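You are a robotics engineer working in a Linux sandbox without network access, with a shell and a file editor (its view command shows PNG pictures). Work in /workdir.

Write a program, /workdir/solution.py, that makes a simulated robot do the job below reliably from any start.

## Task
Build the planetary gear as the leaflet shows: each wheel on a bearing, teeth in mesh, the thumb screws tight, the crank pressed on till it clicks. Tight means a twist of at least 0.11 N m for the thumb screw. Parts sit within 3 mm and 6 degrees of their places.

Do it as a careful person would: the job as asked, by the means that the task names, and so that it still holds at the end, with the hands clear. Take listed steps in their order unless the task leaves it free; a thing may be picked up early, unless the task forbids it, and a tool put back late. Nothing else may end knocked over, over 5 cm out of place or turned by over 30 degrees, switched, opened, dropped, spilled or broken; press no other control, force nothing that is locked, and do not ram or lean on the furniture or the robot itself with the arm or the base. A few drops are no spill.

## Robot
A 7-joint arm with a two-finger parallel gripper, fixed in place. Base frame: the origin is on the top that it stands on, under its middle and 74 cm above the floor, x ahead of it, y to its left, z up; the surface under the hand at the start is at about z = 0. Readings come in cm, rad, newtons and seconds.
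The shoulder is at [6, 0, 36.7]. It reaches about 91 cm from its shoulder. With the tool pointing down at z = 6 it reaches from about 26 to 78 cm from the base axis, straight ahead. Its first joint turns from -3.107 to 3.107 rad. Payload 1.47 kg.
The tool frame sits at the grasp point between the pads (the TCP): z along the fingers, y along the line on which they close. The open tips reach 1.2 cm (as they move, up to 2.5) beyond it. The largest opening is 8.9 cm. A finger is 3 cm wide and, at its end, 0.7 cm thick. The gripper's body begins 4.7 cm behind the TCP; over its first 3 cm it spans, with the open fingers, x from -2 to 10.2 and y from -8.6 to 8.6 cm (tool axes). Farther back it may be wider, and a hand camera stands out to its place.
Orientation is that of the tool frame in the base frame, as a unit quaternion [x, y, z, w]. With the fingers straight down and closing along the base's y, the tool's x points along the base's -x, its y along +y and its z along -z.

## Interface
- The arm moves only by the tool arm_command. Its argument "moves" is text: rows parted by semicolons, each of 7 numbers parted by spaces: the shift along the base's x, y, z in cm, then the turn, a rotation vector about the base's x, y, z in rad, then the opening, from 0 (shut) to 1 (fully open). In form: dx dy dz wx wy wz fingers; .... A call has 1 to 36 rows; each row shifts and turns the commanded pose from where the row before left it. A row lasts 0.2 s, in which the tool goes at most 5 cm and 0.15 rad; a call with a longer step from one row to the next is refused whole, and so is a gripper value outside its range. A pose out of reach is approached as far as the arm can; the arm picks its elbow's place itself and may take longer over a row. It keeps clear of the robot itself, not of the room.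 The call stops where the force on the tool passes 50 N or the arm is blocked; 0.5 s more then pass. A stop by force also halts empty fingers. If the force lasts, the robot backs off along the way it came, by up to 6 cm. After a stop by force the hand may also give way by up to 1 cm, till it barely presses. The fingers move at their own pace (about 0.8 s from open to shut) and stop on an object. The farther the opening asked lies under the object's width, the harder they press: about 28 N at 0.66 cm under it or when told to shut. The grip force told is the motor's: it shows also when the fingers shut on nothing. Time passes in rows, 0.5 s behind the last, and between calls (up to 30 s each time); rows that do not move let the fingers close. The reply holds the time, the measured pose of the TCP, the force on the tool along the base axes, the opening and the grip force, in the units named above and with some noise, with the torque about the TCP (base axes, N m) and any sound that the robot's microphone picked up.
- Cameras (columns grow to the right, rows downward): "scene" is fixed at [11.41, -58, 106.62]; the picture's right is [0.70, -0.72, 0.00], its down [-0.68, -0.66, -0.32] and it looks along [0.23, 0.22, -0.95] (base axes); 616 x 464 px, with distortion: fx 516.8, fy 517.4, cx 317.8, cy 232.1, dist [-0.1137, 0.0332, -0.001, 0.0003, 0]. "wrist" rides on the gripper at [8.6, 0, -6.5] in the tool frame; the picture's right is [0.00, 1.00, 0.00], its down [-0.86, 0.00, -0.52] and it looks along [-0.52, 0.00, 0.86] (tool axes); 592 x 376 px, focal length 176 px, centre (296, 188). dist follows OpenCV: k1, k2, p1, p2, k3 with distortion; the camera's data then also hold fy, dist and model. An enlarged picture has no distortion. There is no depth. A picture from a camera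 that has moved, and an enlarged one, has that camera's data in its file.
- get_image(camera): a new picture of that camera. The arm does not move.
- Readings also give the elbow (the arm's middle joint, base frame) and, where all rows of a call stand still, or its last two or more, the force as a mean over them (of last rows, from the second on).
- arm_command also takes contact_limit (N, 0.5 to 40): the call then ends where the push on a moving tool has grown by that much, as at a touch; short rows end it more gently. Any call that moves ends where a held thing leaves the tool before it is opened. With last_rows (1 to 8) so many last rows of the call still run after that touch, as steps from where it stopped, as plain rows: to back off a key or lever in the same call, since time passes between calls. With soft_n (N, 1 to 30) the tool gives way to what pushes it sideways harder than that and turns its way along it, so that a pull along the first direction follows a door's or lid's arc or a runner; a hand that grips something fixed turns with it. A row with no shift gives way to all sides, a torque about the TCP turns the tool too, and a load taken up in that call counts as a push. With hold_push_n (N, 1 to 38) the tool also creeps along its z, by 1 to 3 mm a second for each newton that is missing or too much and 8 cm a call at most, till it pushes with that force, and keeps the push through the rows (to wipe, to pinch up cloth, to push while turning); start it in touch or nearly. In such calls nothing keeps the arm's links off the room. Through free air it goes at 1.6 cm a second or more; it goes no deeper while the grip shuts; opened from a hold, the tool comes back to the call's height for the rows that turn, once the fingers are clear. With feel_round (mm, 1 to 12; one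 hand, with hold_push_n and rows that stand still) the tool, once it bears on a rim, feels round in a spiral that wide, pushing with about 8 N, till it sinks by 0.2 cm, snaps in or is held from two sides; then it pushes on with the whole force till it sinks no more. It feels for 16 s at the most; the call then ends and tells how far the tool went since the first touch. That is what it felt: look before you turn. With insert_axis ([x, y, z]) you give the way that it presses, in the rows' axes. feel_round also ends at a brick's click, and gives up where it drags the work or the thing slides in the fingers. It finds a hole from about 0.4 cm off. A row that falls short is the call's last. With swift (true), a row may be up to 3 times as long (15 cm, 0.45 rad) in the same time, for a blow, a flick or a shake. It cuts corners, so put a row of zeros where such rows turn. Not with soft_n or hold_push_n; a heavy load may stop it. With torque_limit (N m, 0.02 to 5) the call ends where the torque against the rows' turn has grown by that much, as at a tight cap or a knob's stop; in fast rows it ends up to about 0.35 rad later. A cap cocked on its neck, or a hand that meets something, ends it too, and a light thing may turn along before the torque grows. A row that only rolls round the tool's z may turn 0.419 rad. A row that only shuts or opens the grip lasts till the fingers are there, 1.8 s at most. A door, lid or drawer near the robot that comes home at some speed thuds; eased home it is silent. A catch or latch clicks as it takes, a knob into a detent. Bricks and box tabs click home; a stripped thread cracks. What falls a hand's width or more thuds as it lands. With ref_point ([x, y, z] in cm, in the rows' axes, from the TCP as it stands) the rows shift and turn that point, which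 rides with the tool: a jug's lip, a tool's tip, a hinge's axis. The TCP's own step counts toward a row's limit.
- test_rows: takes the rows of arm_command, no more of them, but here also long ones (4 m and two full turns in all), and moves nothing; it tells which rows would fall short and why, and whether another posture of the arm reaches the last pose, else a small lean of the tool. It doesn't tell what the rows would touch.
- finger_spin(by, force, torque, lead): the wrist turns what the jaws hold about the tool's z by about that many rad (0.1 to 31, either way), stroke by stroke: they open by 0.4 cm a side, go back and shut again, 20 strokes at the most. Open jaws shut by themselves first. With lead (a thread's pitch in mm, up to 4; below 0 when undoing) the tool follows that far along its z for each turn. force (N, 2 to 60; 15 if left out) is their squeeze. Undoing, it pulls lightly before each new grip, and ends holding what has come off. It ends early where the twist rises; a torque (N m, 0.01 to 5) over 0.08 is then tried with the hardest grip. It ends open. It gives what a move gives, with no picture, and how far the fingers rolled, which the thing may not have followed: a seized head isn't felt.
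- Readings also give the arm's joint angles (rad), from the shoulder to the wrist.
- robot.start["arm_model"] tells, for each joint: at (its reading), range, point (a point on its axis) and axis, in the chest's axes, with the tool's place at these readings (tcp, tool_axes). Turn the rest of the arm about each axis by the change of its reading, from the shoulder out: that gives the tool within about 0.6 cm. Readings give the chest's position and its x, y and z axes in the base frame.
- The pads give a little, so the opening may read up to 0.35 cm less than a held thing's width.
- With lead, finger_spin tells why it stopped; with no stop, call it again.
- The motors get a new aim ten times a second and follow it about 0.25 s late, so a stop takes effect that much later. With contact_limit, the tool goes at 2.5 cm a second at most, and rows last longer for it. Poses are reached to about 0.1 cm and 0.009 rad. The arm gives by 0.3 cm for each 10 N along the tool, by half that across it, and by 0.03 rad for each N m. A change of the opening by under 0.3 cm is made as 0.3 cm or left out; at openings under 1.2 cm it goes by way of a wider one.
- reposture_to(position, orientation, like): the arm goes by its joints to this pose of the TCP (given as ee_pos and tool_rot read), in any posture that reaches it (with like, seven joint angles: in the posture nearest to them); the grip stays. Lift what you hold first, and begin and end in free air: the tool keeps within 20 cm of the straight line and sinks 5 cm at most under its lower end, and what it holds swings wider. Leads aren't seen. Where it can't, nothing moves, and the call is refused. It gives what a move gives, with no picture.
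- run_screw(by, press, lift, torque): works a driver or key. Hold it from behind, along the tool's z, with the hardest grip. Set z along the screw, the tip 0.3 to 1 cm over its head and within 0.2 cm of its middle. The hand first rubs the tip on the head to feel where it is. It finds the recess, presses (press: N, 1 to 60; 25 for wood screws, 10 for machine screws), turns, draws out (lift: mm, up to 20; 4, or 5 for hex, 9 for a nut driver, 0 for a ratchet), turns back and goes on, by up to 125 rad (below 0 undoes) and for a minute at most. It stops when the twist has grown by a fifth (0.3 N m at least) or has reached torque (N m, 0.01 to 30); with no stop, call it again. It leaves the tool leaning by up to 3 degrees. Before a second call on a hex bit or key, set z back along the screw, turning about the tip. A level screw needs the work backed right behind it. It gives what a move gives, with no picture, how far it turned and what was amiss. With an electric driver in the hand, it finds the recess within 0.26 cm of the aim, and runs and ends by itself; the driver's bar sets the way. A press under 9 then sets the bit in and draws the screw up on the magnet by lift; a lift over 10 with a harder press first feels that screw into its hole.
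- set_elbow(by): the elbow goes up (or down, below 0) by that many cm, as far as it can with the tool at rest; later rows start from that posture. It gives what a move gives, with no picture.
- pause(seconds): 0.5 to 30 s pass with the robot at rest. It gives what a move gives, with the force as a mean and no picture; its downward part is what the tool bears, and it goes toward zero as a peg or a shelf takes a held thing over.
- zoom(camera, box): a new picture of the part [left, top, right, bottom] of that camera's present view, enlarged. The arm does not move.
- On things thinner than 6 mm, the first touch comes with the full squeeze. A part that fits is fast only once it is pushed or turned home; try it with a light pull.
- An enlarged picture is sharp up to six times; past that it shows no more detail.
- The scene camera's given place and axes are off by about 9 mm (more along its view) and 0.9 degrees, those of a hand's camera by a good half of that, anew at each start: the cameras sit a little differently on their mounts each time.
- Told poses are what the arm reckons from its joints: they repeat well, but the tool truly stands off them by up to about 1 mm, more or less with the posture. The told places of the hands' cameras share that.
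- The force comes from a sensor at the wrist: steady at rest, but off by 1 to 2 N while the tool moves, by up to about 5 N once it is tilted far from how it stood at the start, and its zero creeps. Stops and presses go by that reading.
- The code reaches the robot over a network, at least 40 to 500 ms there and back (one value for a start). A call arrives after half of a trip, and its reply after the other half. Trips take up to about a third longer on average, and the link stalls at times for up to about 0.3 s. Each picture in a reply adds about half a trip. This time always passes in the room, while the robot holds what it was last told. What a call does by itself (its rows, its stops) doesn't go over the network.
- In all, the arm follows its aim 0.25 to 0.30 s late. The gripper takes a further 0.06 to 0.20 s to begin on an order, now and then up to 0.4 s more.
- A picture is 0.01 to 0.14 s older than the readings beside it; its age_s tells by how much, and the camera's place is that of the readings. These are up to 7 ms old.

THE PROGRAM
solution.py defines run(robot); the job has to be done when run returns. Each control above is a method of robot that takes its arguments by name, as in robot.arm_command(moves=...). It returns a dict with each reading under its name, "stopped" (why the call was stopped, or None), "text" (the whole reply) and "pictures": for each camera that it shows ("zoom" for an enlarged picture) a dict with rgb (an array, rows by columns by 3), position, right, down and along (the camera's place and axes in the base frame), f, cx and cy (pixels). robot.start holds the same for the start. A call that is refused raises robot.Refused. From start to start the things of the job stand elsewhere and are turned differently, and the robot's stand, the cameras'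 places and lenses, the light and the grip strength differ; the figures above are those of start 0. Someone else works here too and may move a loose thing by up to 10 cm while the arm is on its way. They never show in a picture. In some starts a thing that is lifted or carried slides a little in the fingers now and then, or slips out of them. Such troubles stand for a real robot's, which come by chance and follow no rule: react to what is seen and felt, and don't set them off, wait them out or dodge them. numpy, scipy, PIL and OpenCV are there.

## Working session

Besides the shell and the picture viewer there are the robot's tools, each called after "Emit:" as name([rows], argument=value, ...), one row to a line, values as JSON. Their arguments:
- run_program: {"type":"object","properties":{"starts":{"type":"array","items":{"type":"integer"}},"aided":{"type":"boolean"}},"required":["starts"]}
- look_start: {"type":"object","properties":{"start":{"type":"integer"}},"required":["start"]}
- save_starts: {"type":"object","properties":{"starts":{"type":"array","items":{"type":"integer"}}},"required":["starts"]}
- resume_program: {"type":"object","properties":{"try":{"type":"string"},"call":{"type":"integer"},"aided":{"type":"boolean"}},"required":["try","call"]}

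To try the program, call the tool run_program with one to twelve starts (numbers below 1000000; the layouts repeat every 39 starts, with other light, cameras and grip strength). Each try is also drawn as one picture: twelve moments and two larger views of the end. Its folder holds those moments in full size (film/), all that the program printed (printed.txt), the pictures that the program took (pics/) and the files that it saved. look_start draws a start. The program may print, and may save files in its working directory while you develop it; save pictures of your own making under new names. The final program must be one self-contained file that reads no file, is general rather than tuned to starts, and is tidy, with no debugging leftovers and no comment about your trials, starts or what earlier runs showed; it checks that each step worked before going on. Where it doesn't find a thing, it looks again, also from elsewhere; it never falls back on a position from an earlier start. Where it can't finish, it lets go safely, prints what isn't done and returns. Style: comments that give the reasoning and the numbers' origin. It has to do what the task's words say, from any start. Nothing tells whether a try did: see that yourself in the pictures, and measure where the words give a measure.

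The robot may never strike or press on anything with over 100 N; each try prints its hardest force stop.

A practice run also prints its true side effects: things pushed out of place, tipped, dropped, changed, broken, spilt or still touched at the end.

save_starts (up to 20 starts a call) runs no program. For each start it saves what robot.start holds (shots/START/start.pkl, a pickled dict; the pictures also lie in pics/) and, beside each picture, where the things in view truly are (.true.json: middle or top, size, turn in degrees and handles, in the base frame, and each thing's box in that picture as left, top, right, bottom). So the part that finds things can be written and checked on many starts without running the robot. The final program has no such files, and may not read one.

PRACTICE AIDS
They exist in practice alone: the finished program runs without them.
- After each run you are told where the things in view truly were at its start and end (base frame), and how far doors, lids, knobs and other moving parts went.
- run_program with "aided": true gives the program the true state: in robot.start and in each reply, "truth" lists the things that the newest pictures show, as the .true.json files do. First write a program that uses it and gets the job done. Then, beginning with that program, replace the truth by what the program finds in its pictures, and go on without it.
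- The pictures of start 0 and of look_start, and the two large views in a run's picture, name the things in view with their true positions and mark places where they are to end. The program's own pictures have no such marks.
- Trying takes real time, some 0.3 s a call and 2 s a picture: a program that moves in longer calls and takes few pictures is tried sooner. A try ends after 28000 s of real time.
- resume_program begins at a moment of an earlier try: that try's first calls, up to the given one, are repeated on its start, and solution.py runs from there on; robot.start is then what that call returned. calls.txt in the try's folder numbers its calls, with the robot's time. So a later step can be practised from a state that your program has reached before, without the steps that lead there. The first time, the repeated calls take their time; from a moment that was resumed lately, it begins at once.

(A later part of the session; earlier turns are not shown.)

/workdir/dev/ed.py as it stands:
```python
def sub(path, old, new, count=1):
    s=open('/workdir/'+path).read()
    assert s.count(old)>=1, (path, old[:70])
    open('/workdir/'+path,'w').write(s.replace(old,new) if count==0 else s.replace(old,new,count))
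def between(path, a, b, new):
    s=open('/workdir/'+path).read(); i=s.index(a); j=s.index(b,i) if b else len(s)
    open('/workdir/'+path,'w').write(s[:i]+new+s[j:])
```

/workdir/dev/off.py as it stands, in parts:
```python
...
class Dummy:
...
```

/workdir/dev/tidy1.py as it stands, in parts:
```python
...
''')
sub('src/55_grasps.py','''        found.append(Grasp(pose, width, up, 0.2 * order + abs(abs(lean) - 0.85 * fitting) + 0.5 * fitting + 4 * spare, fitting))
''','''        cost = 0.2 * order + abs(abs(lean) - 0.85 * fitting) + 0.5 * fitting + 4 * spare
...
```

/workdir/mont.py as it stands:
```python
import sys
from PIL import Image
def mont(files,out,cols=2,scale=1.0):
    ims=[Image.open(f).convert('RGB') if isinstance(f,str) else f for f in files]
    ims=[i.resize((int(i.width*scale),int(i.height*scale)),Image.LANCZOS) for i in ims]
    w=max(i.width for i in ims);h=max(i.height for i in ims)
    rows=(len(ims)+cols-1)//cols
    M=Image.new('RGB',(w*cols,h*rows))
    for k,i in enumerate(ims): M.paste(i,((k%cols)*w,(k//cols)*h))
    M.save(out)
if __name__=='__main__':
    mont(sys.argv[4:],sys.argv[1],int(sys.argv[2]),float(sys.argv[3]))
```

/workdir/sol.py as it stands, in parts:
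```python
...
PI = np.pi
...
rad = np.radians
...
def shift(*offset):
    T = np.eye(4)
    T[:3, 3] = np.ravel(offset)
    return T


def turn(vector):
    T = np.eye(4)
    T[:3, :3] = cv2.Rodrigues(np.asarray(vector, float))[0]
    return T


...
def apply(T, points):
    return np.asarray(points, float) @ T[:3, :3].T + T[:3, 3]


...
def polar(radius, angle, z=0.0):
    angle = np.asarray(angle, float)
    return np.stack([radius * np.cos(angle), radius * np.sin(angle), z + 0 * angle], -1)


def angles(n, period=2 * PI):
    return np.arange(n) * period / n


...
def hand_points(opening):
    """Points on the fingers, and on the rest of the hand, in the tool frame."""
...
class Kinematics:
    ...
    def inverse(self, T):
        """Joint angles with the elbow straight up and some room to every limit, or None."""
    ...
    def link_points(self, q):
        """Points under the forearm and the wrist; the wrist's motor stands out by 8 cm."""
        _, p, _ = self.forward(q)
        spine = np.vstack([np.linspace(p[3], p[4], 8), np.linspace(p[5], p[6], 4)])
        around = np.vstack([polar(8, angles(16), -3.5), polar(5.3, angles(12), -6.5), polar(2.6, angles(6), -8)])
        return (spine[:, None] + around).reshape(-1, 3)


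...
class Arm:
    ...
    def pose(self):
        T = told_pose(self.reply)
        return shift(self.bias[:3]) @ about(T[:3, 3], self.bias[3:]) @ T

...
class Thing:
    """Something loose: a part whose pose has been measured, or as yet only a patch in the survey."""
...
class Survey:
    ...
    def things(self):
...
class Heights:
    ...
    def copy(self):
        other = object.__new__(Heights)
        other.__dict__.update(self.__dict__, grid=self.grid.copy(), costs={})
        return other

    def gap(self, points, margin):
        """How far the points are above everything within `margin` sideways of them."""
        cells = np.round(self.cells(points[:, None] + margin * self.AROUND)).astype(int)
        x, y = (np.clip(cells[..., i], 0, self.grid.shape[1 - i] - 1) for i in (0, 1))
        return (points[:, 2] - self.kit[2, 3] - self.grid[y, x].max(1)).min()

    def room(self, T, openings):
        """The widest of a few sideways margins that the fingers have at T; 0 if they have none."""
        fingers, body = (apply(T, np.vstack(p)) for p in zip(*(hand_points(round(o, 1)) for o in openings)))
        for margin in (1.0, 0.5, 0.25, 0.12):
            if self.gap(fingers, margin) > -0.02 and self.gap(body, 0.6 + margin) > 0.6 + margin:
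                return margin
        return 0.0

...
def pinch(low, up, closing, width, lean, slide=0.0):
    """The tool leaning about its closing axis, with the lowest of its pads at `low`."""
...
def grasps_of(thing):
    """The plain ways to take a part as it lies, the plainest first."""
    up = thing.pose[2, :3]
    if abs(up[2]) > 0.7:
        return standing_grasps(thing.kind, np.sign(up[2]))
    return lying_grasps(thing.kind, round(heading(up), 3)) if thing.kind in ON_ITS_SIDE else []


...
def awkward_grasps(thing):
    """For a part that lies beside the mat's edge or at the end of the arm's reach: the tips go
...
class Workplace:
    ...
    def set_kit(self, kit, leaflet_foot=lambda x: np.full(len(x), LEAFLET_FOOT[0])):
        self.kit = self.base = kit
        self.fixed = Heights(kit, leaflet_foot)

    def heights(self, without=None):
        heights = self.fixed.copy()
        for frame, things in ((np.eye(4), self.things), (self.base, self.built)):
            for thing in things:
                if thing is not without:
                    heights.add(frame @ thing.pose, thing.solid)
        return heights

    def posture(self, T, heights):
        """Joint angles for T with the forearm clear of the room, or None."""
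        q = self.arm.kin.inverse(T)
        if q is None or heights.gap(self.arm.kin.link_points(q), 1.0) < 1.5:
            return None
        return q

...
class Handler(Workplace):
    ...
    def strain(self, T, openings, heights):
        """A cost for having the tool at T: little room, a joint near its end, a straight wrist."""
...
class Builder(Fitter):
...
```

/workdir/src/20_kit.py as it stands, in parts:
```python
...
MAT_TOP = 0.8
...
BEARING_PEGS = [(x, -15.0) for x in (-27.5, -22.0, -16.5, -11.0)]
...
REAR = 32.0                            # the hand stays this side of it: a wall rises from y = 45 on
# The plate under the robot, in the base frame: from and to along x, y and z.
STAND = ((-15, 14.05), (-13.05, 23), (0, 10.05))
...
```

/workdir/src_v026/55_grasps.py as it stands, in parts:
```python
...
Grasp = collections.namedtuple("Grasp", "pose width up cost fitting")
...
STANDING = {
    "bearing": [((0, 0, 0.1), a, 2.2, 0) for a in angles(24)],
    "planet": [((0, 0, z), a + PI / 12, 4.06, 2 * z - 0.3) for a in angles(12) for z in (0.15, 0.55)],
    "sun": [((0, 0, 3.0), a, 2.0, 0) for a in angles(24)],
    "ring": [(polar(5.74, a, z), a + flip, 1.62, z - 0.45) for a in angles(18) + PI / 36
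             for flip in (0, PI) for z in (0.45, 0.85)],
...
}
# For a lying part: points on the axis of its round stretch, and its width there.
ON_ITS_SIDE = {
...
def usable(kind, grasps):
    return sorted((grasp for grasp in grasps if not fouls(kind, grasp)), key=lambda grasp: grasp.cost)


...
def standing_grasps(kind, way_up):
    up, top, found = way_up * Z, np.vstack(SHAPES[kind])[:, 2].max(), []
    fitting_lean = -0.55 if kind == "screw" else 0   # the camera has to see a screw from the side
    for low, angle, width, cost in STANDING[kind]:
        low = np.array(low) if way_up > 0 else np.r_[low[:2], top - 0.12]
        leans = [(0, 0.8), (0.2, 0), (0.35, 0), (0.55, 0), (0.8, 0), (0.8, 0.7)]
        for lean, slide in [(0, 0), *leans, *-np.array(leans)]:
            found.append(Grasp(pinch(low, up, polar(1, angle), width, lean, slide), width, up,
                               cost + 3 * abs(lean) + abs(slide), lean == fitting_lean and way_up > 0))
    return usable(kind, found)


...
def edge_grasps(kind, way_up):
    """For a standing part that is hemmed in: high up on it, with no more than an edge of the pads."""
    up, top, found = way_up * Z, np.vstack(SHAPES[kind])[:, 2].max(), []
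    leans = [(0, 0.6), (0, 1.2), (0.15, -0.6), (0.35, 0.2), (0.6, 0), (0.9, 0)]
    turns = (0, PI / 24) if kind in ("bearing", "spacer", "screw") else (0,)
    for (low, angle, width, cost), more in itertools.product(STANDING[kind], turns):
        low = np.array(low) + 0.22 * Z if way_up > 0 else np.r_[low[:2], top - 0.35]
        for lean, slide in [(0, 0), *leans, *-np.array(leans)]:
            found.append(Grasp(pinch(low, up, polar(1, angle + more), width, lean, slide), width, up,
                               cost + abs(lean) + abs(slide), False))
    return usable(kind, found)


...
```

```bash
cd /workdir && cat > dev/t_near.py <<'EOF'
import sys; sys.path.insert(0,'/workdir/dev')
from off import *
import collections
def world(x,y,a=0,gone=('bearing',),n=22):
    w=Builder(Dummy(n)); kit=shift(x,y,-.03)@turn(rad(a)*Z); w.set_kit(kit)
    w.things=[Thing(k,kit@shift(*at,MAT_TOP)@turn(rad(b)*Z)) for k,at,b in [('planet',(-26.8,-8),0),('ring',(-19.5,4),0),('sun',(-3.5,-14.5),0),('planet',(-19.6,-8),20),('planet',(-12.4,-8),40)]]
    w.things+=[Thing('bearing',kit@shift(*at,1.4)) for at in BEARING_PEGS if 'bearing' not in gone]
    return w
def why(w,th,G,show=True):
    H=w.heights(th); C=collections.Counter()
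    for g in G:
        T=th.pose@g.pose; op=g.width+.6
        fingers,body=(apply(T,p) for p in hand_points(round(op,1)))
        if H.gap(fingers,.12)<-.02: C['fingers']+=1; continue
        if not H.room(T,(op,)): C['body']+=1; continue
        q=w.arm.kin.inverse(T); tag=np.r_[T[:3,2],T[2,0]].round(2)
        if q is None: r='ik'
        elif w.posture(T,H) is None: r='links'
        elif abs(q[6]) > 2.97 or q[5] < -0.1 or abs(q[4]) > 1.7: r='wrist'
        elif w.arm.kin.inverse(shift(0,0,7)@T) is None: r='above'
        elif not H.room(shift(0,0,2)@T,(op,)): r='room2'
        else: r='ok'
        C[r]+=1
        if show: print('  ',r,tag,None if q is None else q.round(2),H.room(T,(op,)))
    print(C)
if __name__=='__main__':
    w=world(43.5,-2.2); w.things=w.things[:3]; th=w.things[0]; print(w.arm.kin.range)
    why(w,th,grasps_of(th)); why(w,th,awkward_grasps(th),False)
EOF
python3 dev/t_near.py
```

```text
[[-3.054  3.054]
 [-2.025  2.059]
 [-3.054  3.054]
 [-0.052  3.159]
 [-3.054  3.054]
 [-1.658  3.107]
 [-3.054  3.054]]
   ik [-0.69  0.19 -0.7   0.72] None 0.25
   ik [-0.69 -0.19 -0.7   0.72] None 0.25
   ik [-0.69  0.19 -0.7   0.72] None 0.25
   ik [-0.69 -0.19 -0.7   0.72] None 0.25
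Counter({'fingers': 284, 'body': 24, 'ik': 4})
Counter({'fingers': 268, 'body': 38, 'ik': 6})
```

```bash
cd /workdir && cat > dev/t_x.py <<'EOF'
import sys; sys.path.insert(0,'/workdir/dev')
from t_near import *
w=world(43.5,-2.2); w.things=w.things[:3]; th=w.things[0]; kin=w.arm.kin; H=w.heights(th)
import copy
free=copy.copy(kin); free.range=np.tile([-9.,9.],(7,1))
for deg in (-45,-30,-15,0,15):
  for lean in (.35,.45,.55,.65,.8):
    for cam in (1,-1):
        a=rad(deg); closing=polar(1,a+cam*PI/2)
        T=th.pose@pinch(np.array([0,0,.55]),Z,closing,4.06,lean*cam)
        q=free.inverse(T); f,b=(apply(T,p) for p in hand_points(4.7))
        print(deg,lean,T[:3,2].round(2),'cam up' if T[2,0]>0 else 'cam dn',None if q is None else q.round(2),'gaps',round(H.gap(f,.12),1),round(H.gap(b,.72),1),q is not None and round(H.gap(kin.link_points(q),1.),1))
EOF
python3 dev/t_x.py
```

```text
-45 0.35 [-0.24  0.24 -0.94] cam up [-0.76  0.18  0.    3.04  0.04  0.27  3.13] gaps -8.4 -30.0 -15.7
-45 0.35 [-0.24  0.24 -0.94] cam dn [-0.76  0.18  0.    3.04  0.03  0.27 -0.  ] gaps -8.4 -1.3 -15.7
-45 0.45 [-0.31  0.31 -0.9 ] cam up [-0.77  0.23  0.    2.95  0.02  0.42  3.14] gaps -8.4 -28.8 -6.1
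-45 0.45 [-0.31  0.31 -0.9 ] cam dn [-0.76  0.23  0.    2.95  0.02  0.42  0.  ] gaps -8.4 -0.9 -6.1
-45 0.55 [-0.37  0.37 -0.85] cam up [-0.77  0.29  0.    2.85  0.02  0.55  3.14] gaps -8.3 -0.9 3.3
-45 0.55 [-0.37  0.37 -0.85] cam dn [-0.77  0.29  0.    2.85  0.02  0.55  0.  ] gaps -8.3 -0.9 3.3
-45 0.65 [-0.43  0.43 -0.8 ] cam up [-0.77  0.36  0.    2.75  0.02  0.68 -3.14] gaps -8.2 2.2 5.9
-45 0.65 [-0.43  0.43 -0.8 ] cam dn [-0.77  0.36  0.    2.76  0.01  0.68  0.  ] gaps -8.2 -0.1 5.9
-45 0.8 [-0.51  0.51 -0.7 ] cam up [-0.77  0.47  0.    2.61  0.01  0.86 -3.14] gaps -7.9 3.2 4.4
-45 0.8 [-0.51  0.51 -0.7 ] cam dn [-0.77  0.47  0.    2.61  0.01  0.86  0.  ] gaps -7.9 -1.9 4.4
-30 0.35 [-0.3   0.17 -0.94] cam up [-0.78  0.19  0.    3.03 -0.32  0.28 -3.07] gaps -8.2 -30.0 -15.7
-30 0.35 [-0.3   0.17 -0.94] cam dn [-0.78  0.19  0.    3.03 -0.33  0.28  0.08] gaps -8.2 -0.9 -15.7
-30 0.45 [-0.38  0.22 -0.9 ] cam up [-0.72  0.23  0.    2.95 -0.21  0.42 -3.13] gaps -8.0 -28.8 -6.1
-30 0.45 [-0.38  0.22 -0.9 ] cam dn [-0.72  0.23  0.    2.95 -0.21  0.42  0.02] gaps -8.0 2.9 -6.1
-30 0.55 [-0.45  0.26 -0.85] cam up [-0.69  0.29  0.    2.85 -0.16  0.55  3.14] gaps -7.9 1.9 6.8
-30 0.55 [-0.45  0.26 -0.85] cam dn [-0.69  0.29  0.    2.86 -0.17  0.55  0.  ] gaps -7.9 1.0 6.8
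-30 0.65 [-0.52  0.3  -0.8 ] cam up [-0.67  0.36  0.    2.76 -0.14  0.68  3.14] gaps -7.6 2.2 5.9
-30 0.65 [-0.52  0.3  -0.8 ] cam dn [-0.67  0.36  0.    2.76 -0.14  0.67 -0.  ] gaps -7.6 -0.1 5.9
-30 0.8 [-0.62  0.36 -0.7 ] cam up [-0.65  0.47  0.    2.61 -0.12  0.86  3.13] gaps -7.4 4.1 4.4
-30 0.8 [-0.62  0.36 -0.7 ] cam dn [-0.65  0.47  0.    2.61 -0.12  0.85 -0.01] gaps -7.4 -1.9 4.4
-15 0.35 [-0.33  0.09 -0.94] cam up [-0.79  0.19  0.    3.02 -0.64  0.29 -3.02] gaps -7.9 -30.0 -15.7
-15 0.35 [-0.33  0.09 -0.94] cam dn [-0.79  0.19  0.    3.02 -0.65  0.29  0.13] gaps -7.9 2.8 -15.7
-15 0.45 [-0.42  0.11 -0.9 ] cam up [-0.68  0.23  0.    2.95 -0.45  0.42 -3.11] gaps -7.7 -28.8 -6.0
-15 0.45 [-0.42  0.11 -0.9 ] cam dn [-0.68  0.23  0.    2.95 -0.45  0.42  0.04] gaps -7.7 3.5 -6.0
-15 0.55 [-0.5   0.14 -0.85] cam up [-0.61  0.28  0.    2.87 -0.35  0.54 -3.14] gaps -7.5 1.9 8.1
-15 0.55 [-0.5   0.14 -0.85] cam dn [-0.61  0.28  0.    2.87 -0.36  0.54  0.01] gaps -7.5 2.3 8.1
-15 0.65 [-0.58  0.16 -0.8 ] cam up [-0.57  0.35  0.    2.78 -0.3   0.66  3.13] gaps -7.1 2.2 7.2
-15 0.65 [-0.58  0.16 -0.8 ] cam dn [-0.57  0.35  0.    2.78 -0.3   0.66 -0.  ] gaps -7.1 1.2 7.2
-15 0.8 [-0.69  0.19 -0.7 ] cam up [-0.52  0.46  0.    2.64 -0.25  0.84  3.13] gaps -6.6 3.5 5.7
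-15 0.8 [-0.69  0.19 -0.7 ] cam dn [-0.52  0.46  0.    2.64 -0.25  0.84 -0.01] gaps -6.6 -0.6 5.7
0 0.35 [-0.34  0.   -0.94] cam up [-0.78  0.19  0.    3.02 -0.92  0.31 -2.99] gaps -7.6 1.1 -15.7
0 0.35 [-0.34 -0.   -0.94] cam dn [-0.78  0.19  0.    3.02 -0.93  0.31  0.16] gaps -7.6 2.8 -15.7
0 0.45 [-0.43  0.   -0.9 ] cam up [-0.64  0.22  0.    2.96 -0.69  0.42 -3.08] gaps -7.4 1.6 -6.0
0 0.45 [-0.43 -0.   -0.9 ] cam dn [-0.64  0.22  0.    2.96 -0.7   0.42  0.07] gaps -7.4 3.5 -6.0
0 0.55 [-0.52  0.   -0.85] cam up [-0.54  0.27  0.    2.89 -0.56  0.53 -3.12] gaps 0.6 1.9 3.3
0 0.55 [-0.52 -0.   -0.85] cam dn [-0.54  0.27  0.    2.89 -0.56  0.53  0.03] gaps 0.6 2.3 3.3
0 0.65 [-0.61  0.   -0.8 ] cam up [-0.48  0.34  0.    2.81 -0.48  0.65 -3.14] gaps 0.6 2.2 7.1
0 0.65 [-0.61 -0.   -0.8 ] cam dn [-0.47  0.34  0.    2.81 -0.48  0.65  0.01] gaps 0.6 1.2 7.1
0 0.8 [-0.72  0.   -0.7 ] cam up [-0.4   0.45  0.    2.67 -0.4   0.82  3.13] gaps 0.6 3.2 5.6
0 0.8 [-0.72 -0.   -0.7 ] cam dn [-0.4   0.45  0.    2.67 -0.4   0.81 -0.01] gaps 0.6 -0.6 5.6
15 0.35 [-0.33 -0.09 -0.94] cam up [-0.76  0.19  0.    3.01 -1.18  0.32 -2.97] gaps -7.9 -0.9 -15.7
15 0.35 [-0.33 -0.09 -0.94] cam dn [-0.76  0.19  0.    3.01 -1.19  0.32  0.18] gaps -7.9 -0.9 -15.7
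15 0.45 [-0.42 -0.11 -0.9 ] cam up [-0.6   0.22  0.    2.97 -0.95  0.42 -3.05] gaps -7.7 1.6 -6.0
15 0.45 [-0.42 -0.11 -0.9 ] cam dn [-0.6   0.22  0.    2.97 -0.95  0.42  0.1 ] gaps -7.7 3.5 -6.0
15 0.55 [-0.5  -0.14 -0.85] cam up [-0.48  0.27  0.    2.91 -0.79  0.52 -3.09] gaps -7.5 1.9 3.3
15 0.55 [-0.5  -0.14 -0.85] cam dn [-0.48  0.27  0.    2.91 -0.79  0.52  0.06] gaps -7.5 2.3 -1.6
15 0.65 [-0.58 -0.16 -0.8 ] cam up [-0.39  0.33  0.    2.84 -0.67  0.63 -3.11] gaps -7.1 2.2 5.6
15 0.65 [-0.58 -0.16 -0.8 ] cam dn [-0.39  0.33  0.    2.84 -0.68  0.63  0.03] gaps -7.1 1.2 5.6
15 0.8 [-0.69 -0.19 -0.7 ] cam up [-0.29  0.44  0.    2.72 -0.56  0.79 -3.13] gaps -6.6 3.2 4.1
15 0.8 [-0.69 -0.19 -0.7 ] cam dn [-0.29  0.44  0.    2.72 -0.56  0.78  0.02] gaps -6.6 -0.6 4.1
```

```bash
cd /workdir && python3 - <<'EOF'
import sys; sys.path.insert(0,'dev')
from ed import *
sub('src/55_grasps.py','''    leans = [(0, 0.6), (0, 1.2), (0.15, -0.6), (0.35, 0.2), (0.6, 0), (0.9, 0)]
    turns = (0, PI / 24) if kind in ("bearing", "spacer", "screw") else (0,)
''','''    leans = [(0, 0.6), (0, 1.2), (0.15, -0.6), (0.35, 0.2), (0.6, 0), (0.9, 0)]
    turns = (0, PI / 24) if kind in ("bearing", "spacer", "screw") else (0,)
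''')
EOF
cat > dev/t_x.py <<'EOF'
import sys; sys.path.insert(0,'/workdir/dev')
from t_near import *
for kx,ky in ((43.5,-2.2),(43.5,2.8),(43.5,-7.2),(43.5,7.8)):
  for kind in ('planet','bearing'):
    w=world(kx,ky,gone=('bearing',) if kind=='planet' else ()); 
    w.things=w.things[:3] if kind=='planet' else w.things[:6]
    th=w.things[0] if kind=='planet' else w.things[-1]; H=w.heights(th); print(kind,th.middle)
    for z,width in (((0.15,4.06),) if kind=='planet' else ((0.1,2.2),(-0.2,2.2),(-0.45,2.2))):
      for lean,slide in ((.45,0),(.55,0),(.55,.5),(.55,.9),(.65,0),(.65,.5),(.65,.9)):
        ok=[]
        for a in angles(24):
            for sg in (1,-1):
                T=th.pose@pinch(np.array([0,0,z]),Z,polar(1,a),width,sg*lean,sg*slide)
                c=w.strain(T,(width+.6,width),H)
                if c<np.inf and H.room(shift(0,0,2)@T,(width+.6,)): ok.append((round(np.degrees(a)),H.room(T,(width+.6,width)),round(float(c),1)))
        print('  ',z,lean,slide,ok)
EOF
python3 dev/t_x.py
```

```text
planet [ 16.7  -10.2    1.47]
   0.15 0.45 0 []
   0.15 0.55 0 [(270, 0.12, 3.2)]
   0.15 0.55 0.5 [(270, 0.5, 0.5)]
   0.15 0.55 0.9 [(255, 0.12, 3.2), (270, 0.5, 0.5), (285, 0.12, 3.3)]
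   0.15 0.65 0 [(270, 0.12, 3.1)]
   0.15 0.65 0.5 [(270, 0.12, 3.1)]
   0.15 0.65 0.9 [(255, 0.12, 3.1), (270, 0.12, 3.1), (285, 0.12, 3.1)]
bearing [ 16.   -17.2    1.72]
   0.1 0.45 0 [(150, 0.5, 0.7), (165, 0.5, 0.6), (180, 0.5, 0.5), (195, 0.5, 0.5), (210, 0.5, 0.4), (225, 0.5, 0.5), (240, 0.5, 0.5), (255, 0.5, 0.6), (270, 0.5, 0.7)]
   0.1 0.55 0 [(135, 0.12, 3.3), (150, 0.5, 0.5), (165, 0.5, 0.4), (180, 0.5, 0.4), (195, 0.5, 0.3), (210, 0.5, 0.3), (225, 0.5, 0.3), (240, 0.5, 0.4), (255, 0.5, 0.4), (270, 0.5, 0.5), (285, 0.5, 0.5)]
   0.1 0.55 0.5 [(135, 0.25, 1.4), (150, 0.5, 0.5), (165, 0.5, 0.4), (180, 0.5, 0.4), (195, 0.5, 0.3), (210, 0.5, 0.3), (225, 0.5, 0.3), (240, 0.5, 0.4), (255, 0.5, 0.4), (270, 0.5, 0.5), (285, 0.5, 0.5)]
   0.1 0.55 0.9 [(135, 0.5, 0.5), (150, 0.5, 0.5), (165, 0.5, 0.4), (180, 0.5, 0.4), (195, 0.5, 0.3), (210, 0.5, 0.3), (225, 0.5, 0.3), (240, 0.5, 0.4), (255, 0.5, 0.4), (270, 0.5, 0.5), (285, 0.5, 0.5)]
   0.1 0.65 0 [(135, 0.5, 0.5), (150, 0.5, 0.4), (165, 0.5, 0.4), (180, 0.5, 0.4), (195, 0.5, 0.3), (210, 0.5, 0.3), (225, 0.5, 0.3), (240, 0.5, 0.4), (255, 0.25, 1.3), (285, 0.25, 1.4)]
   0.1 0.65 0.5 [(135, 0.5, 0.5), (150, 0.5, 0.4), (165, 0.5, 0.4), (180, 0.5, 0.4), (195, 0.5, 0.3), (210, 0.5, 0.3), (225, 0.5, 0.3), (240, 0.5, 0.4), (255, 0.25, 1.3), (270, 0.12, 3.1), (285, 0.25, 1.4)]
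   0.1 0.65 0.9 [(135, 0.5, 0.5), (150, 0.5, 0.4), (165, 0.5, 0.4), (180, 0.5, 0.4), (195, 0.5, 0.3), (210, 0.5, 0.3), (225, 0.5, 0.3), (240, 0.5, 0.4), (255, 0.5, 0.4), (270, 0.12, 3.1), (285, 0.5, 0.5)]
   -0.2 0.45 0 [(150, 0.12, 3.4), (165, 0.12, 3.3), (180, 0.25, 1.4), (195, 0.12, 3.2), (210, 0.12, 3.1), (225, 0.12, 3.2), (240, 0.12, 3.2), (255, 0.12, 3.3), (270, 0.12, 3.4)]
   -0.2 0.55 0 [(135, 0.12, 3.3), (150, 0.12, 3.2), (165, 0.12, 3.1), (180, 0.25, 1.3), (195, 0.12, 3.0), (210, 0.12, 3.0), (225, 0.12, 3.0), (240, 0.12, 3.1), (255, 0.12, 3.1), (270, 0.12, 3.2), (285, 0.12, 3.3)]
   -0.2 0.55 0.5 [(135, 0.12, 3.3), (150, 0.12, 3.2), (165, 0.12, 3.1), (180, 0.25, 1.3), (195, 0.12, 3.0), (210, 0.12, 3.0), (225, 0.12, 3.0), (240, 0.12, 3.1), (255, 0.12, 3.1), (270, 0.12, 3.2), (285, 0.12, 3.3)]
   -0.2 0.55 0.9 [(135, 0.25, 1.4), (150, 0.25, 1.4), (165, 0.25, 1.3), (180, 0.25, 1.3), (195, 0.25, 1.2), (210, 0.25, 1.2), (225, 0.25, 1.2), (240, 0.25, 1.3), (255, 0.25, 1.3), (270, 0.25, 1.4), (285, 0.25, 1.4)]
   -0.2 0.65 0 [(135, 0.12, 3.2), (150, 0.12, 3.1), (165, 0.12, 3.1), (180, 0.25, 1.3), (195, 0.12, 3.0), (210, 0.12, 3.0), (225, 0.12, 3.0), (240, 0.25, 1.3), (255, 0.12, 3.1), (285, 0.12, 3.2)]
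   -0.2 0.65 0.5 [(135, 0.25, 1.4), (150, 0.25, 1.3), (165, 0.25, 1.3), (180, 0.25, 1.3), (195, 0.25, 1.2), (210, 0.25, 1.2), (225, 0.25, 1.2), (240, 0.25, 1.3), (255, 0.25, 1.3), (285, 0.25, 1.4)]
   -0.2 0.65 0.9 [(135, 0.25, 1.4), (150, 0.25, 1.3), (165, 0.25, 1.3), (180, 0.25, 1.3), (195, 0.25, 1.2), (210, 0.25, 1.2), (225, 0.25, 1.2), (240, 0.25, 1.3), (255, 0.25, 1.3), (285, 0.25, 1.4)]
   -0.45 0.45 0 [(150, 0.12, 3.4), (165, 0.12, 3.3), (180, 0.25, 1.4), (195, 0.12, 3.2), (210, 0.12, 3.1), (225, 0.12, 3.2), (240, 0.12, 3.2), (255, 0.12, 3.3), (270, 0.12, 3.4)]
   -0.45 0.55 0 [(135, 0.12, 3.3), (150, 0.12, 3.2), (165, 0.12, 3.1), (180, 0.25, 1.3), (195, 0.12, 3.0), (210, 0.12, 3.0), (225, 0.12, 3.0), (240, 0.12, 3.1), (255, 0.12, 3.1), (270, 0.12, 3.2), (285, 0.12, 3.3)]
   -0.45 0.55 0.5 [(135, 0.12, 3.3), (150, 0.12, 3.2), (165, 0.12, 3.1), (180, 0.25, 1.3), (195, 0.12, 3.0), (210, 0.12, 3.0), (225, 0.12, 3.0), (240, 0.12, 3.1), (255, 0.12, 3.1), (270, 0.12, 3.2), (285, 0.12, 3.3)]
   -0.45 0.55 0.9 [(135, 0.12, 3.3), (150, 0.12, 3.2), (165, 0.12, 3.1), (180, 0.25, 1.3), (195, 0.12, 3.0), (210, 0.12, 3.0), (225, 0.12, 3.0), (240, 0.12, 3.1), (255, 0.12, 3.1), (270, 0.12, 3.2), (285, 0.12, 3.3)]
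   -0.45 0.65 0 [(135, 0.12, 3.2), (150, 0.12, 3.1), (165, 0.12, 3.1), (180, 0.25, 1.3), (195, 0.12, 3.0), (210, 0.12, 3.0), (225, 0.12, 3.0), (240, 0.12, 3.1), (255, 0.12, 3.1), (285, 0.12, 3.2)]
   -0.45 0.65 0.5 [(135, 0.12, 3.2), (150, 0.12, 3.1), (165, 0.12, 3.1), (180, 0.25, 1.3), (195, 0.12, 3.0), (210, 0.12, 3.0), (225, 0.12, 3.0), (240, 0.12, 3.1), (255, 0.12, 3.1), (285, 0.12, 3.2)]
   -0.45 0.65 0.9 [(135, 0.12, 3.2), (150, 0.12, 3.1), (165, 0.12, 3.1), (180, 0.25, 1.3), (195, 0.12, 3.0), (210, 0.12, 3.0), (225, 0.12, 3.0), (240, 0.12, 3.1), (255, 0.12, 3.1), (285, 0.12, 3.2)]
planet [16.7  -5.2   1.47]
   0.15 0.45 0 []
   0.15 0.55 0 []
   0.15 0.55 0.5 []
   0.15 0.55 0.9 [(255, 0.12, 3.2)]
   0.15 0.65 0 [(270, 0.12, 3.1)]
   0.15 0.65 0.5 [(270, 0.12, 3.1)]
   0.15 0.65 0.9 [(255, 0.12, 3.0), (270, 0.12, 3.1), (285, 0.12, 3.1)]
bearing [ 16.   -12.2    1.72]
   0.1 0.45 0 []
   0.1 0.55 0 []
   0.1 0.55 0.5 []
   0.1 0.55 0.9 [(270, 0.12, 3.2)]
   0.1 0.65 0 []
   0.1 0.65 0.5 []
   0.1 0.65 0.9 [(270, 0.12, 3.1)]
   -0.2 0.45 0 []
   -0.2 0.55 0 []
   -0.2 0.55 0.5 []
   -0.2 0.55 0.9 [(270, 0.12, 3.2)]
   -0.2 0.65 0 []
   -0.2 0.65 0.5 []
   -0.2 0.65 0.9 []
   -0.45 0.45 0 []
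   -0.45 0.55 0 []
   -0.45 0.55 0.5 []
   -0.45 0.55 0.9 [(270, 0.12, 3.2)]
   -0.45 0.65 0 []
   -0.45 0.65 0.5 []
   -0.45 0.65 0.9 []
planet [ 16.7  -15.2    1.47]
   0.15 0.45 0 [(210, 0.5, 0.5), (225, 1.0, 0.2), (240, 1.0, 0.3), (255, 0.5, 0.6)]
   0.15 0.55 0 [(195, 0.25, 1.2), (210, 0.5, 0.3), (255, 0.5, 0.4), (270, 0.12, 3.2)]
   0.15 0.55 0.5 [(195, 0.5, 0.3), (210, 1.0, 0.0), (225, 0.5, 0.3), (240, 0.5, 0.4), (255, 1.0, 0.1), (270, 0.5, 0.5)]
   0.15 0.55 0.9 [(180, 0.25, 1.3), (195, 1.0, 0.0), (210, 1.0, 0.0), (225, 0.5, 0.3), (240, 0.5, 0.4), (255, 1.0, 0.1), (270, 0.5, 0.5), (285, 0.12, 3.3)]
   0.15 0.65 0 [(195, 0.12, 3.0), (210, 0.12, 3.0), (255, 0.12, 3.1), (270, 0.12, 3.1)]
   0.15 0.65 0.5 [(180, 0.12, 3.1), (195, 0.12, 3.0), (210, 0.12, 3.0), (255, 0.12, 3.1), (270, 0.12, 3.1)]
   0.15 0.65 0.9 [(180, 0.12, 3.1), (195, 0.12, 3.0), (210, 0.12, 3.0), (255, 0.12, 3.1), (270, 0.12, 3.1), (285, 0.12, 3.2)]
bearing [ 16.   -22.2    1.72]
   0.1 0.45 0 [(90, 0.5, 5.0), (105, 0.5, 5.2), (105, 0.5, 0.8), (120, 0.5, 0.7), (135, 0.5, 0.6), (150, 0.5, 0.5), (165, 0.5, 0.5), (180, 0.5, 0.4), (195, 0.5, 0.3), (210, 0.5, 0.3), (225, 0.5, 0.4), (240, 0.5, 0.4), (255, 0.5, 0.5), (270, 0.5, 0.6), (285, 0.5, 0.7), (300, 0.5, 0.8), (315, 0.5, 5.0), (315, 0.5, 0.9)]
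   0.1 0.55 0 [(90, 0.5, 0.7), (105, 0.5, 0.6), (120, 0.5, 0.6), (135, 0.5, 0.5), (150, 0.5, 0.4), (165, 0.5, 0.4), (180, 0.5, 0.4), (195, 0.5, 0.3), (210, 0.5, 0.3), (225, 0.5, 0.3), (240, 0.5, 0.4), (255, 0.5, 0.4), (270, 0.5, 0.5), (285, 0.5, 0.5), (300, 0.5, 0.6), (315, 0.5, 0.7)]
   0.1 0.55 0.5 [(90, 0.5, 0.7), (105, 0.5, 0.6), (120, 0.5, 0.5), (135, 0.5, 0.5), (150, 0.5, 0.4), (165, 0.5, 0.4), (180, 0.5, 0.4), (195, 0.5, 0.3), (210, 0.5, 0.3), (225, 0.5, 0.3), (240, 0.5, 0.4), (255, 0.5, 0.4), (270, 0.5, 0.5), (285, 0.5, 0.5), (300, 0.5, 0.6), (315, 0.5, 0.7)]
   0.1 0.55 0.9 [(90, 0.5, 0.7), (105, 0.5, 0.6), (120, 0.5, 0.5), (135, 0.5, 0.5), (150, 0.5, 0.4), (165, 0.5, 0.4), (180, 0.5, 0.4), (195, 0.5, 0.3), (210, 0.5, 0.3), (225, 0.5, 0.3), (240, 0.5, 0.4), (255, 0.5, 0.4), (270, 0.5, 0.5), (285, 0.5, 0.5), (300, 0.5, 0.6), (315, 0.5, 0.7)]
   0.1 0.65 0 [(90, 0.5, 0.6), (105, 0.5, 0.6), (120, 0.5, 0.5), (135, 0.5, 0.5), (150, 0.5, 0.4), (165, 0.5, 0.4), (180, 0.5, 0.4), (195, 0.5, 0.3), (210, 0.5, 0.3), (225, 0.5, 0.3), (240, 0.5, 0.4), (255, 0.25, 1.3), (285, 0.25, 1.4)]
   0.1 0.65 0.5 [(90, 0.5, 0.6), (105, 0.5, 0.6), (120, 0.5, 0.5), (135, 0.5, 0.5), (150, 0.5, 0.4), (165, 0.5, 0.4), (180, 0.5, 0.4), (195, 0.5, 0.3), (210, 0.5, 0.3), (225, 0.5, 0.3), (240, 0.5, 0.4), (255, 0.25, 1.3), (270, 0.12, 3.2), (285, 0.25, 1.4)]
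   0.1 0.65 0.9 [(90, 0.5, 0.6), (105, 0.5, 0.6), (120, 0.5, 0.5), (135, 0.5, 0.5), (150, 0.5, 0.4), (165, 0.5, 0.4), (180, 0.5, 0.4), (195, 0.5, 0.3), (210, 0.5, 0.3), (225, 0.5, 0.3), (240, 0.5, 0.4), (255, 0.5, 0.4), (270, 0.12, 3.2), (285, 0.5, 0.5)]
   -0.2 0.45 0 [(105, 0.12, 3.5), (120, 0.12, 3.4), (135, 0.12, 3.3), (150, 0.12, 3.3), (165, 0.12, 3.2), (180, 0.25, 1.3), (195, 0.12, 3.0), (210, 0.12, 3.0), (225, 0.12, 3.1), (240, 0.12, 3.1), (255, 0.12, 3.2), (270, 0.12, 3.3), (285, 0.12, 3.4), (300, 0.12, 3.5), (315, 0.12, 3.6)]
   -0.2 0.55 0 [(90, 0.12, 3.4), (105, 0.12, 3.4), (120, 0.12, 3.3), (135, 0.12, 3.2), (150, 0.12, 3.1), (165, 0.12, 3.1), (180, 0.25, 1.3), (195, 0.12, 3.0), (210, 0.12, 3.0), (225, 0.12, 3.0), (240, 0.12, 3.1), (255, 0.12, 3.1), (270, 0.12, 3.2), (285, 0.12, 3.2), (300, 0.12, 3.3), (315, 0.12, 3.4)]
   -0.2 0.55 0.5 [(90, 0.12, 3.4), (105, 0.12, 3.3), (120, 0.12, 3.3), (135, 0.12, 3.2), (150, 0.12, 3.1), (165, 0.12, 3.1), (180, 0.25, 1.3), (195, 0.12, 3.0), (210, 0.12, 3.0), (225, 0.12, 3.0), (240, 0.12, 3.1), (255, 0.12, 3.1), (270, 0.12, 3.2), (285, 0.12, 3.2), (300, 0.12, 3.3), (315, 0.12, 3.4)]
   -0.2 0.55 0.9 [(90, 0.25, 1.6), (105, 0.25, 1.5), (120, 0.25, 1.4), (135, 0.25, 1.4), (150, 0.25, 1.3), (165, 0.25, 1.3), (180, 0.25, 1.3), (195, 0.25, 1.2), (210, 0.25, 1.2), (225, 0.25, 1.2), (240, 0.25, 1.3), (255, 0.25, 1.3), (270, 0.25, 1.4), (285, 0.25, 1.4), (300, 0.25, 1.5), (315, 0.25, 1.6)]
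   -0.2 0.65 0 [(90, 0.12, 3.3), (105, 0.12, 3.3), (120, 0.12, 3.2), (135, 0.12, 3.2), (150, 0.12, 3.1), (165, 0.12, 3.1), (180, 0.25, 1.3), (195, 0.12, 3.0), (210, 0.12, 3.0), (225, 0.12, 3.0), (240, 0.25, 1.3), (255, 0.12, 3.1), (285, 0.12, 3.2)]
   -0.2 0.65 0.5 [(90, 0.25, 1.5), (105, 0.25, 1.5), (120, 0.25, 1.4), (135, 0.25, 1.4), (150, 0.25, 1.3), (165, 0.25, 1.3), (180, 0.25, 1.3), (195, 0.25, 1.2), (210, 0.25, 1.2), (225, 0.25, 1.2), (240, 0.25, 1.3), (255, 0.25, 1.3), (285, 0.25, 1.4)]
   -0.2 0.65 0.9 [(90, 0.25, 1.5), (105, 0.25, 1.5), (120, 0.25, 1.4), (135, 0.25, 1.4), (150, 0.25, 1.3), (165, 0.25, 1.3), (180, 0.25, 1.3), (195, 0.25, 1.2), (210, 0.25, 1.2), (225, 0.25, 1.2), (240, 0.25, 1.3), (255, 0.25, 1.3), (285, 0.25, 1.4)]
   -0.45 0.45 0 [(105, 0.12, 3.5), (120, 0.12, 3.4), (135, 0.12, 3.4), (150, 0.12, 3.3), (165, 0.12, 3.2), (180, 0.25, 1.3), (195, 0.12, 3.0), (210, 0.12, 3.0), (225, 0.12, 3.1), (240, 0.12, 3.2), (255, 0.12, 3.2), (270, 0.12, 3.3), (285, 0.12, 3.4), (300, 0.12, 3.5)]
   -0.45 0.55 0 [(105, 0.12, 3.4), (120, 0.12, 3.3), (135, 0.12, 3.2), (150, 0.12, 3.1), (165, 0.12, 3.1), (180, 0.25, 1.3), (195, 0.12, 3.0), (210, 0.12, 3.0), (225, 0.12, 3.0), (240, 0.12, 3.1), (255, 0.12, 3.1), (270, 0.12, 3.2), (285, 0.12, 3.2)]
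   -0.45 0.55 0.5 [(90, 0.12, 3.4), (105, 0.12, 3.3), (120, 0.12, 3.3), (135, 0.12, 3.2), (150, 0.12, 3.1), (165, 0.12, 3.1), (180, 0.25, 1.3), (195, 0.12, 3.0), (210, 0.12, 3.0), (225, 0.12, 3.0), (240, 0.12, 3.1), (255, 0.12, 3.1), (270, 0.12, 3.2), (285, 0.12, 3.2)]
   -0.45 0.55 0.9 [(90, 0.12, 3.4), (105, 0.25, 1.5), (120, 0.25, 1.5), (135, 0.12, 3.2), (150, 0.12, 3.1), (165, 0.12, 3.1), (180, 0.25, 1.3), (195, 0.12, 3.0), (210, 0.12, 3.0), (225, 0.12, 3.0), (240, 0.12, 3.1), (255, 0.12, 3.1), (270, 0.12, 3.2), (285, 0.12, 3.2)]
   -0.45 0.65 0 [(90, 0.12, 3.3), (105, 0.12, 3.3), (120, 0.12, 3.2), (135, 0.12, 3.2), (150, 0.12, 3.1), (165, 0.12, 3.1), (180, 0.25, 1.3), (195, 0.12, 3.0), (210, 0.12, 3.0), (225, 0.12, 3.0), (240, 0.12, 3.1), (255, 0.12, 3.1), (285, 0.12, 3.2)]
   -0.45 0.65 0.5 [(90, 0.12, 3.3), (105, 0.12, 3.3), (120, 0.12, 3.2), (135, 0.12, 3.2), (150, 0.12, 3.1), (165, 0.12, 3.1), (180, 0.25, 1.3), (195, 0.12, 3.0), (210, 0.12, 3.0), (225, 0.12, 3.0), (240, 0.12, 3.1), (255, 0.12, 3.1), (285, 0.12, 3.2)]
   -0.45 0.65 0.9 [(90, 0.12, 3.3), (105, 0.12, 3.3), (120, 0.12, 3.2), (135, 0.12, 3.2), (150, 0.12, 3.1), (165, 0.12, 3.1), (180, 0.25, 1.3), (195, 0.12, 3.0), (210, 0.12, 3.0), (225, 0.12, 3.0), (240, 0.12, 3.1), (255, 0.12, 3.1), (285, 0.12, 3.2)]
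planet [16.7  -0.2   1.47]
   0.15 0.45 0 []
   0.15 0.55 0 []
   0.15 0.55 0.5 []
   0.15 0.55 0.9 []
   0.15 0.65 0 [(270, 0.12, 3.0)]
   0.15 0.65 0.5 [(270, 0.12, 3.0)]
   0.15 0.65 0.9 [(255, 0.12, 3.0), (270, 0.12, 3.0), (285, 0.12, 3.1)]
bearing [16.   -7.2   1.72]
   0.1 0.45 0 []
   0.1 0.55 0 []
   0.1 0.55 0.5 []
   0.1 0.55 0.9 []
   0.1 0.65 0 []
   0.1 0.65 0.5 []
   0.1 0.65 0.9 [(270, 0.12, 3.1)]
   -0.2 0.45 0 []
   -0.2 0.55 0 []
   -0.2 0.55 0.5 []
   -0.2 0.55 0.9 []
   -0.2 0.65 0 []
   -0.2 0.65 0.5 []
   -0.2 0.65 0.9 []
   -0.45 0.45 0 []
   -0.45 0.55 0 []
   -0.45 0.55 0.5 []
   -0.45 0.55 0.9 []
   -0.45 0.65 0 []
   -0.45 0.65 0.5 []
   -0.45 0.65 0.9 []
```

```bash
cd /workdir && python3 - <<'EOF'
import sys; sys.path.insert(0,'dev')
from ed import *
between('src/55_grasps.py','''    leans = [(0, 0.6), (0, 1.2), (0.15, -0.6)''','''    return usable(kind, found)''','''    leans = [(0, 0.6), (0, 1.2), (0.15, -0.6), (0.35, 0.2), (0.6, 0), (0.9, 0), (0.55, 0.5), (0.62, 0.9)]
    turns = [(0, 0)] + IN_BETWEEN.get(kind, [])
    for (low, angle, width, cost), (more, wider) in itertools.product(STANDING[kind], turns):
        low = np.array(low) + 0.22 * Z if way_up > 0 else np.r_[low[:2], top - 0.35]
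        for lean, slide in [(0, 0), *leans, *-np.array(leans)]:
            sunk = low - max(slide * np.sin(lean), 0) * up   # keeps the pads' slanting edge on the part
            found.append(Grasp(pinch(sunk, up, polar(1, angle + more), width + wider, lean, slide), width + wider, up,
                               cost + abs(lean) + abs(slide) + 3 * wider, False))
''')
sub('src/55_grasps.py','''# For a lying part: points on the axis''','''# Further headings for want of room, and what they add to the width: a planet is then held by the
# tips of two teeth.
IN_BETWEEN = dict.fromkeys(("bearing", "spacer", "screw"), [(PI / 24, 0)]) | {"planet": [(PI / 12, 0.14)]}
# For a lying part: points on the axis''')
sub('src/20_kit.py','''# The plate under the robot, in the base frame: from and to along x, y and z.''','''# The plate under the robot, in the base frame: from and to along x, y and z. It overhangs the table.''')
EOF
./build.sh; python3 -V; (timeout 280 python3 dev/fake2.py "[(22,43.5,-2.2,0),(22,43.5,-7.2,0)]" bearing,planet,ring v > v/o1.txt 2>&1 &  timeout 280 python3 dev/fake2.py "[(22,43.5,2.8,0),(22,2.2,43.5,90)]" bearing,planet,ring v > v/o2.txt 2>&1; wait); grep -v "None$" v/o1.txt | grep -v "direct (" | cut -c1-160 | head -30; grep -v "None$" v/o2.txt | grep -v "direct (" | cut -c1-160 | head -30
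```

```text
Python 3.13.15
   move bearing [-27.5 -15.    1.4] axis [0. 0. 1.] reach 20 rel heading -2.1
   plan bearing grasp standing (np.float64(1.05), 3.4, -0.34)
   move bearing [-22.  -15.    1.4] axis [0. 0. 1.] reach 23 rel heading -2.3
   plan bearing grasp standing (np.float64(0.6), 3.4, -0.2)
   move planet [-26.8  -8.    0.8] axis [0. 0. 1.] reach 15 rel heading -2.38
   move planet [-26.8  -8.    0.8] axis [0. 0. 1.] reach 15 rel heading -2.38
   move planet [-19.6  -8.    0.8] axis [0. 0. 1.] reach 21 rel heading -2.62
   plan planet grasp standing (np.float64(1.05), 5.3, -0.34)
   move planet [-26.8  -8.    0.8] axis [0. 0. 1.] reach 15 rel heading -2.38
   move planet [-26.8  -8.    0.8] axis [0. 0. 1.] reach 15 rel heading -2.38
   move planet [-26.8  -8.    0.8] axis [0. 0. 1.] reach 15 rel heading -2.38
   plan planet awkwa standing (np.float64(1.47), 5.4, -0.52)
   move ring [-19.5   4.    0.8] axis [0. 0. 1.] reach 18 rel heading 3.04
   move ring [-19.5   4.    0.8] axis [0. 0. 1.] reach 18 rel heading 3.04
   move ring [-19.5   4.    0.8] axis [0. 0. 1.] reach 18 rel heading 3.04
   move ring [-19.5   4.    0.8] axis [0. 0. 1.] reach 18 rel heading 3.04
   move ring [-19.5   4.    0.8] axis [0. 0. 1.] reach 18 rel heading 3.04
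   move ring [-19.5   4.    0.8] axis [0. 0. 1.] reach 18 rel heading 3.04
   move ring [-19.5   4.    0.8] axis [0. 0. 1.] reach 18 rel heading 3.04
   move ring [-19.5   4.    0.8] axis [0. 0. 1.] reach 18 rel heading 3.04
   move ring [-19.5   4.    0.8] axis [0. 0. 1.] reach 18 rel heading 3.04
   move ring [-19.5   4.    0.8] axis [0. 0. 1.] reach 18 rel heading 3.04
   move ring [-19.5   4.    0.8] axis [0. 0. 1.] reach 18 rel heading 3.04
   move ring [-19.5   4.    0.8] axis [0. 0. 1.] reach 18 rel heading 3.04
   move ring [-19.5   4.    0.8] axis [0. 0. 1.] reach 18 rel heading 3.04
   move ring [-19.5   4.    0.8] axis [0. 0. 1.] reach 18 rel heading 3.04
ring: the ring could not be stood up
   TROUBLE the ring could not be stood up
   FAILED 22 ring8 stop [(array([-19.5,   4. ,   1.6]), 18)]
22 t 770 calls 390 pics 95 37 (be,88,5) (be,87,3) (be,50,1) (be,47,1) (pl,110,14) (pl,64,8) (pl,94,4)
   move bearing [-27.5 -15.    1.4] axis [0. 0. 1.] reach 16 rel heading -2.26
   move bearing [-27.5 -15.    1.4] axis [0. 0. 1.] reach 16 rel heading -2.26
   move bearing [-22.  -15.    1.4] axis [0. 0. 1.] reach 20 rel heading -2.48
   plan bearing grasp standing (np.float64(1.05), 3.4, -0.34)
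   move bearing [-16.5 -15.    1.4] axis [0. 0. 1.] reach 24 rel heading -2.62
   plan bearing grasp standing (np.float64(0.6), 3.4, -0.2)
   move bearing [-27.5 -15.    1.4] axis [0. 0. 1.] reach 16 rel heading -2.26
   move bearing [-27.5 -15.    1.4] axis [0. 0. 1.] reach 16 rel heading -2.26
   move bearing [-27.5 -15.    1.4] axis [0. 0. 1.] reach 16 rel heading -2.26
   move bearing [-27.5 -15.    1.4] axis [0. 0. 1.] reach 16 rel heading -2.26
   move bearing [-27.5 -15.    1.4] axis [0. 0. 1.] reach 16 rel heading -2.26
   move bearing [-27.5 -15.    1.4] axis [0. 0. 1.] reach 16 rel heading -2.26
   move planet [-26.8  -8.    0.8] axis [0. 0. 1.] reach 12 rel heading -2.69
   move planet [-19.6  -8.    0.8] axis [0. 0. 1.] reach 19 rel heading -2.86
   plan planet grasp standing (np.float64(1.65), 5.3, -0.52)
   move bearing [-27.5 -15.    1.4] axis [0. 0. 1.] reach 16 rel heading -2.26
   move bearing [-27.5 -15.    1.4] axis [0. 0. 1.] reach 16 rel heading -2.26
   move planet [-26.8  -8.    0.8] axis [0. 0. 1.] reach 12 rel heading -2.69
bearing: the fingers cannot get at the bearing
   TROUBLE the fingers cannot get at the bearing
   FAILED 22 bearing3 stop [(array([-27.5, -15. ,   1.7]), 16)]
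22 t 363 calls 180 pics 56 34 (be,151,17) (be,61,9) (be,57,9)
   move bearing [-27.5 -15.    1.4] axis [0. 0. 1.] reach 20 rel heading 2.18
   plan bearing grasp standing (np.float64(1.65), 3.4, -0.52)
   move bearing [-22.  -15.    1.4] axis [0. 0. 1.] reach 24 rel heading 2.05
   move bearing [-22.  -15.    1.4] axis [0. 0. 1.] reach 24 rel heading 2.05
   move bearing [-16.5 -15.    1.4] axis [0. 0. 1.] reach 29 rel heading 1.96
   move bearing [-16.5 -15.    1.4] axis [0. 0. 1.] reach 29 rel heading 1.96
   move bearing [-11.  -15.    1.4] axis [0. 0. 1.] reach 34 rel heading 1.9
   move bearing [-11.  -15.    1.4] axis [0. 0. 1.] reach 34 rel heading 1.9
```

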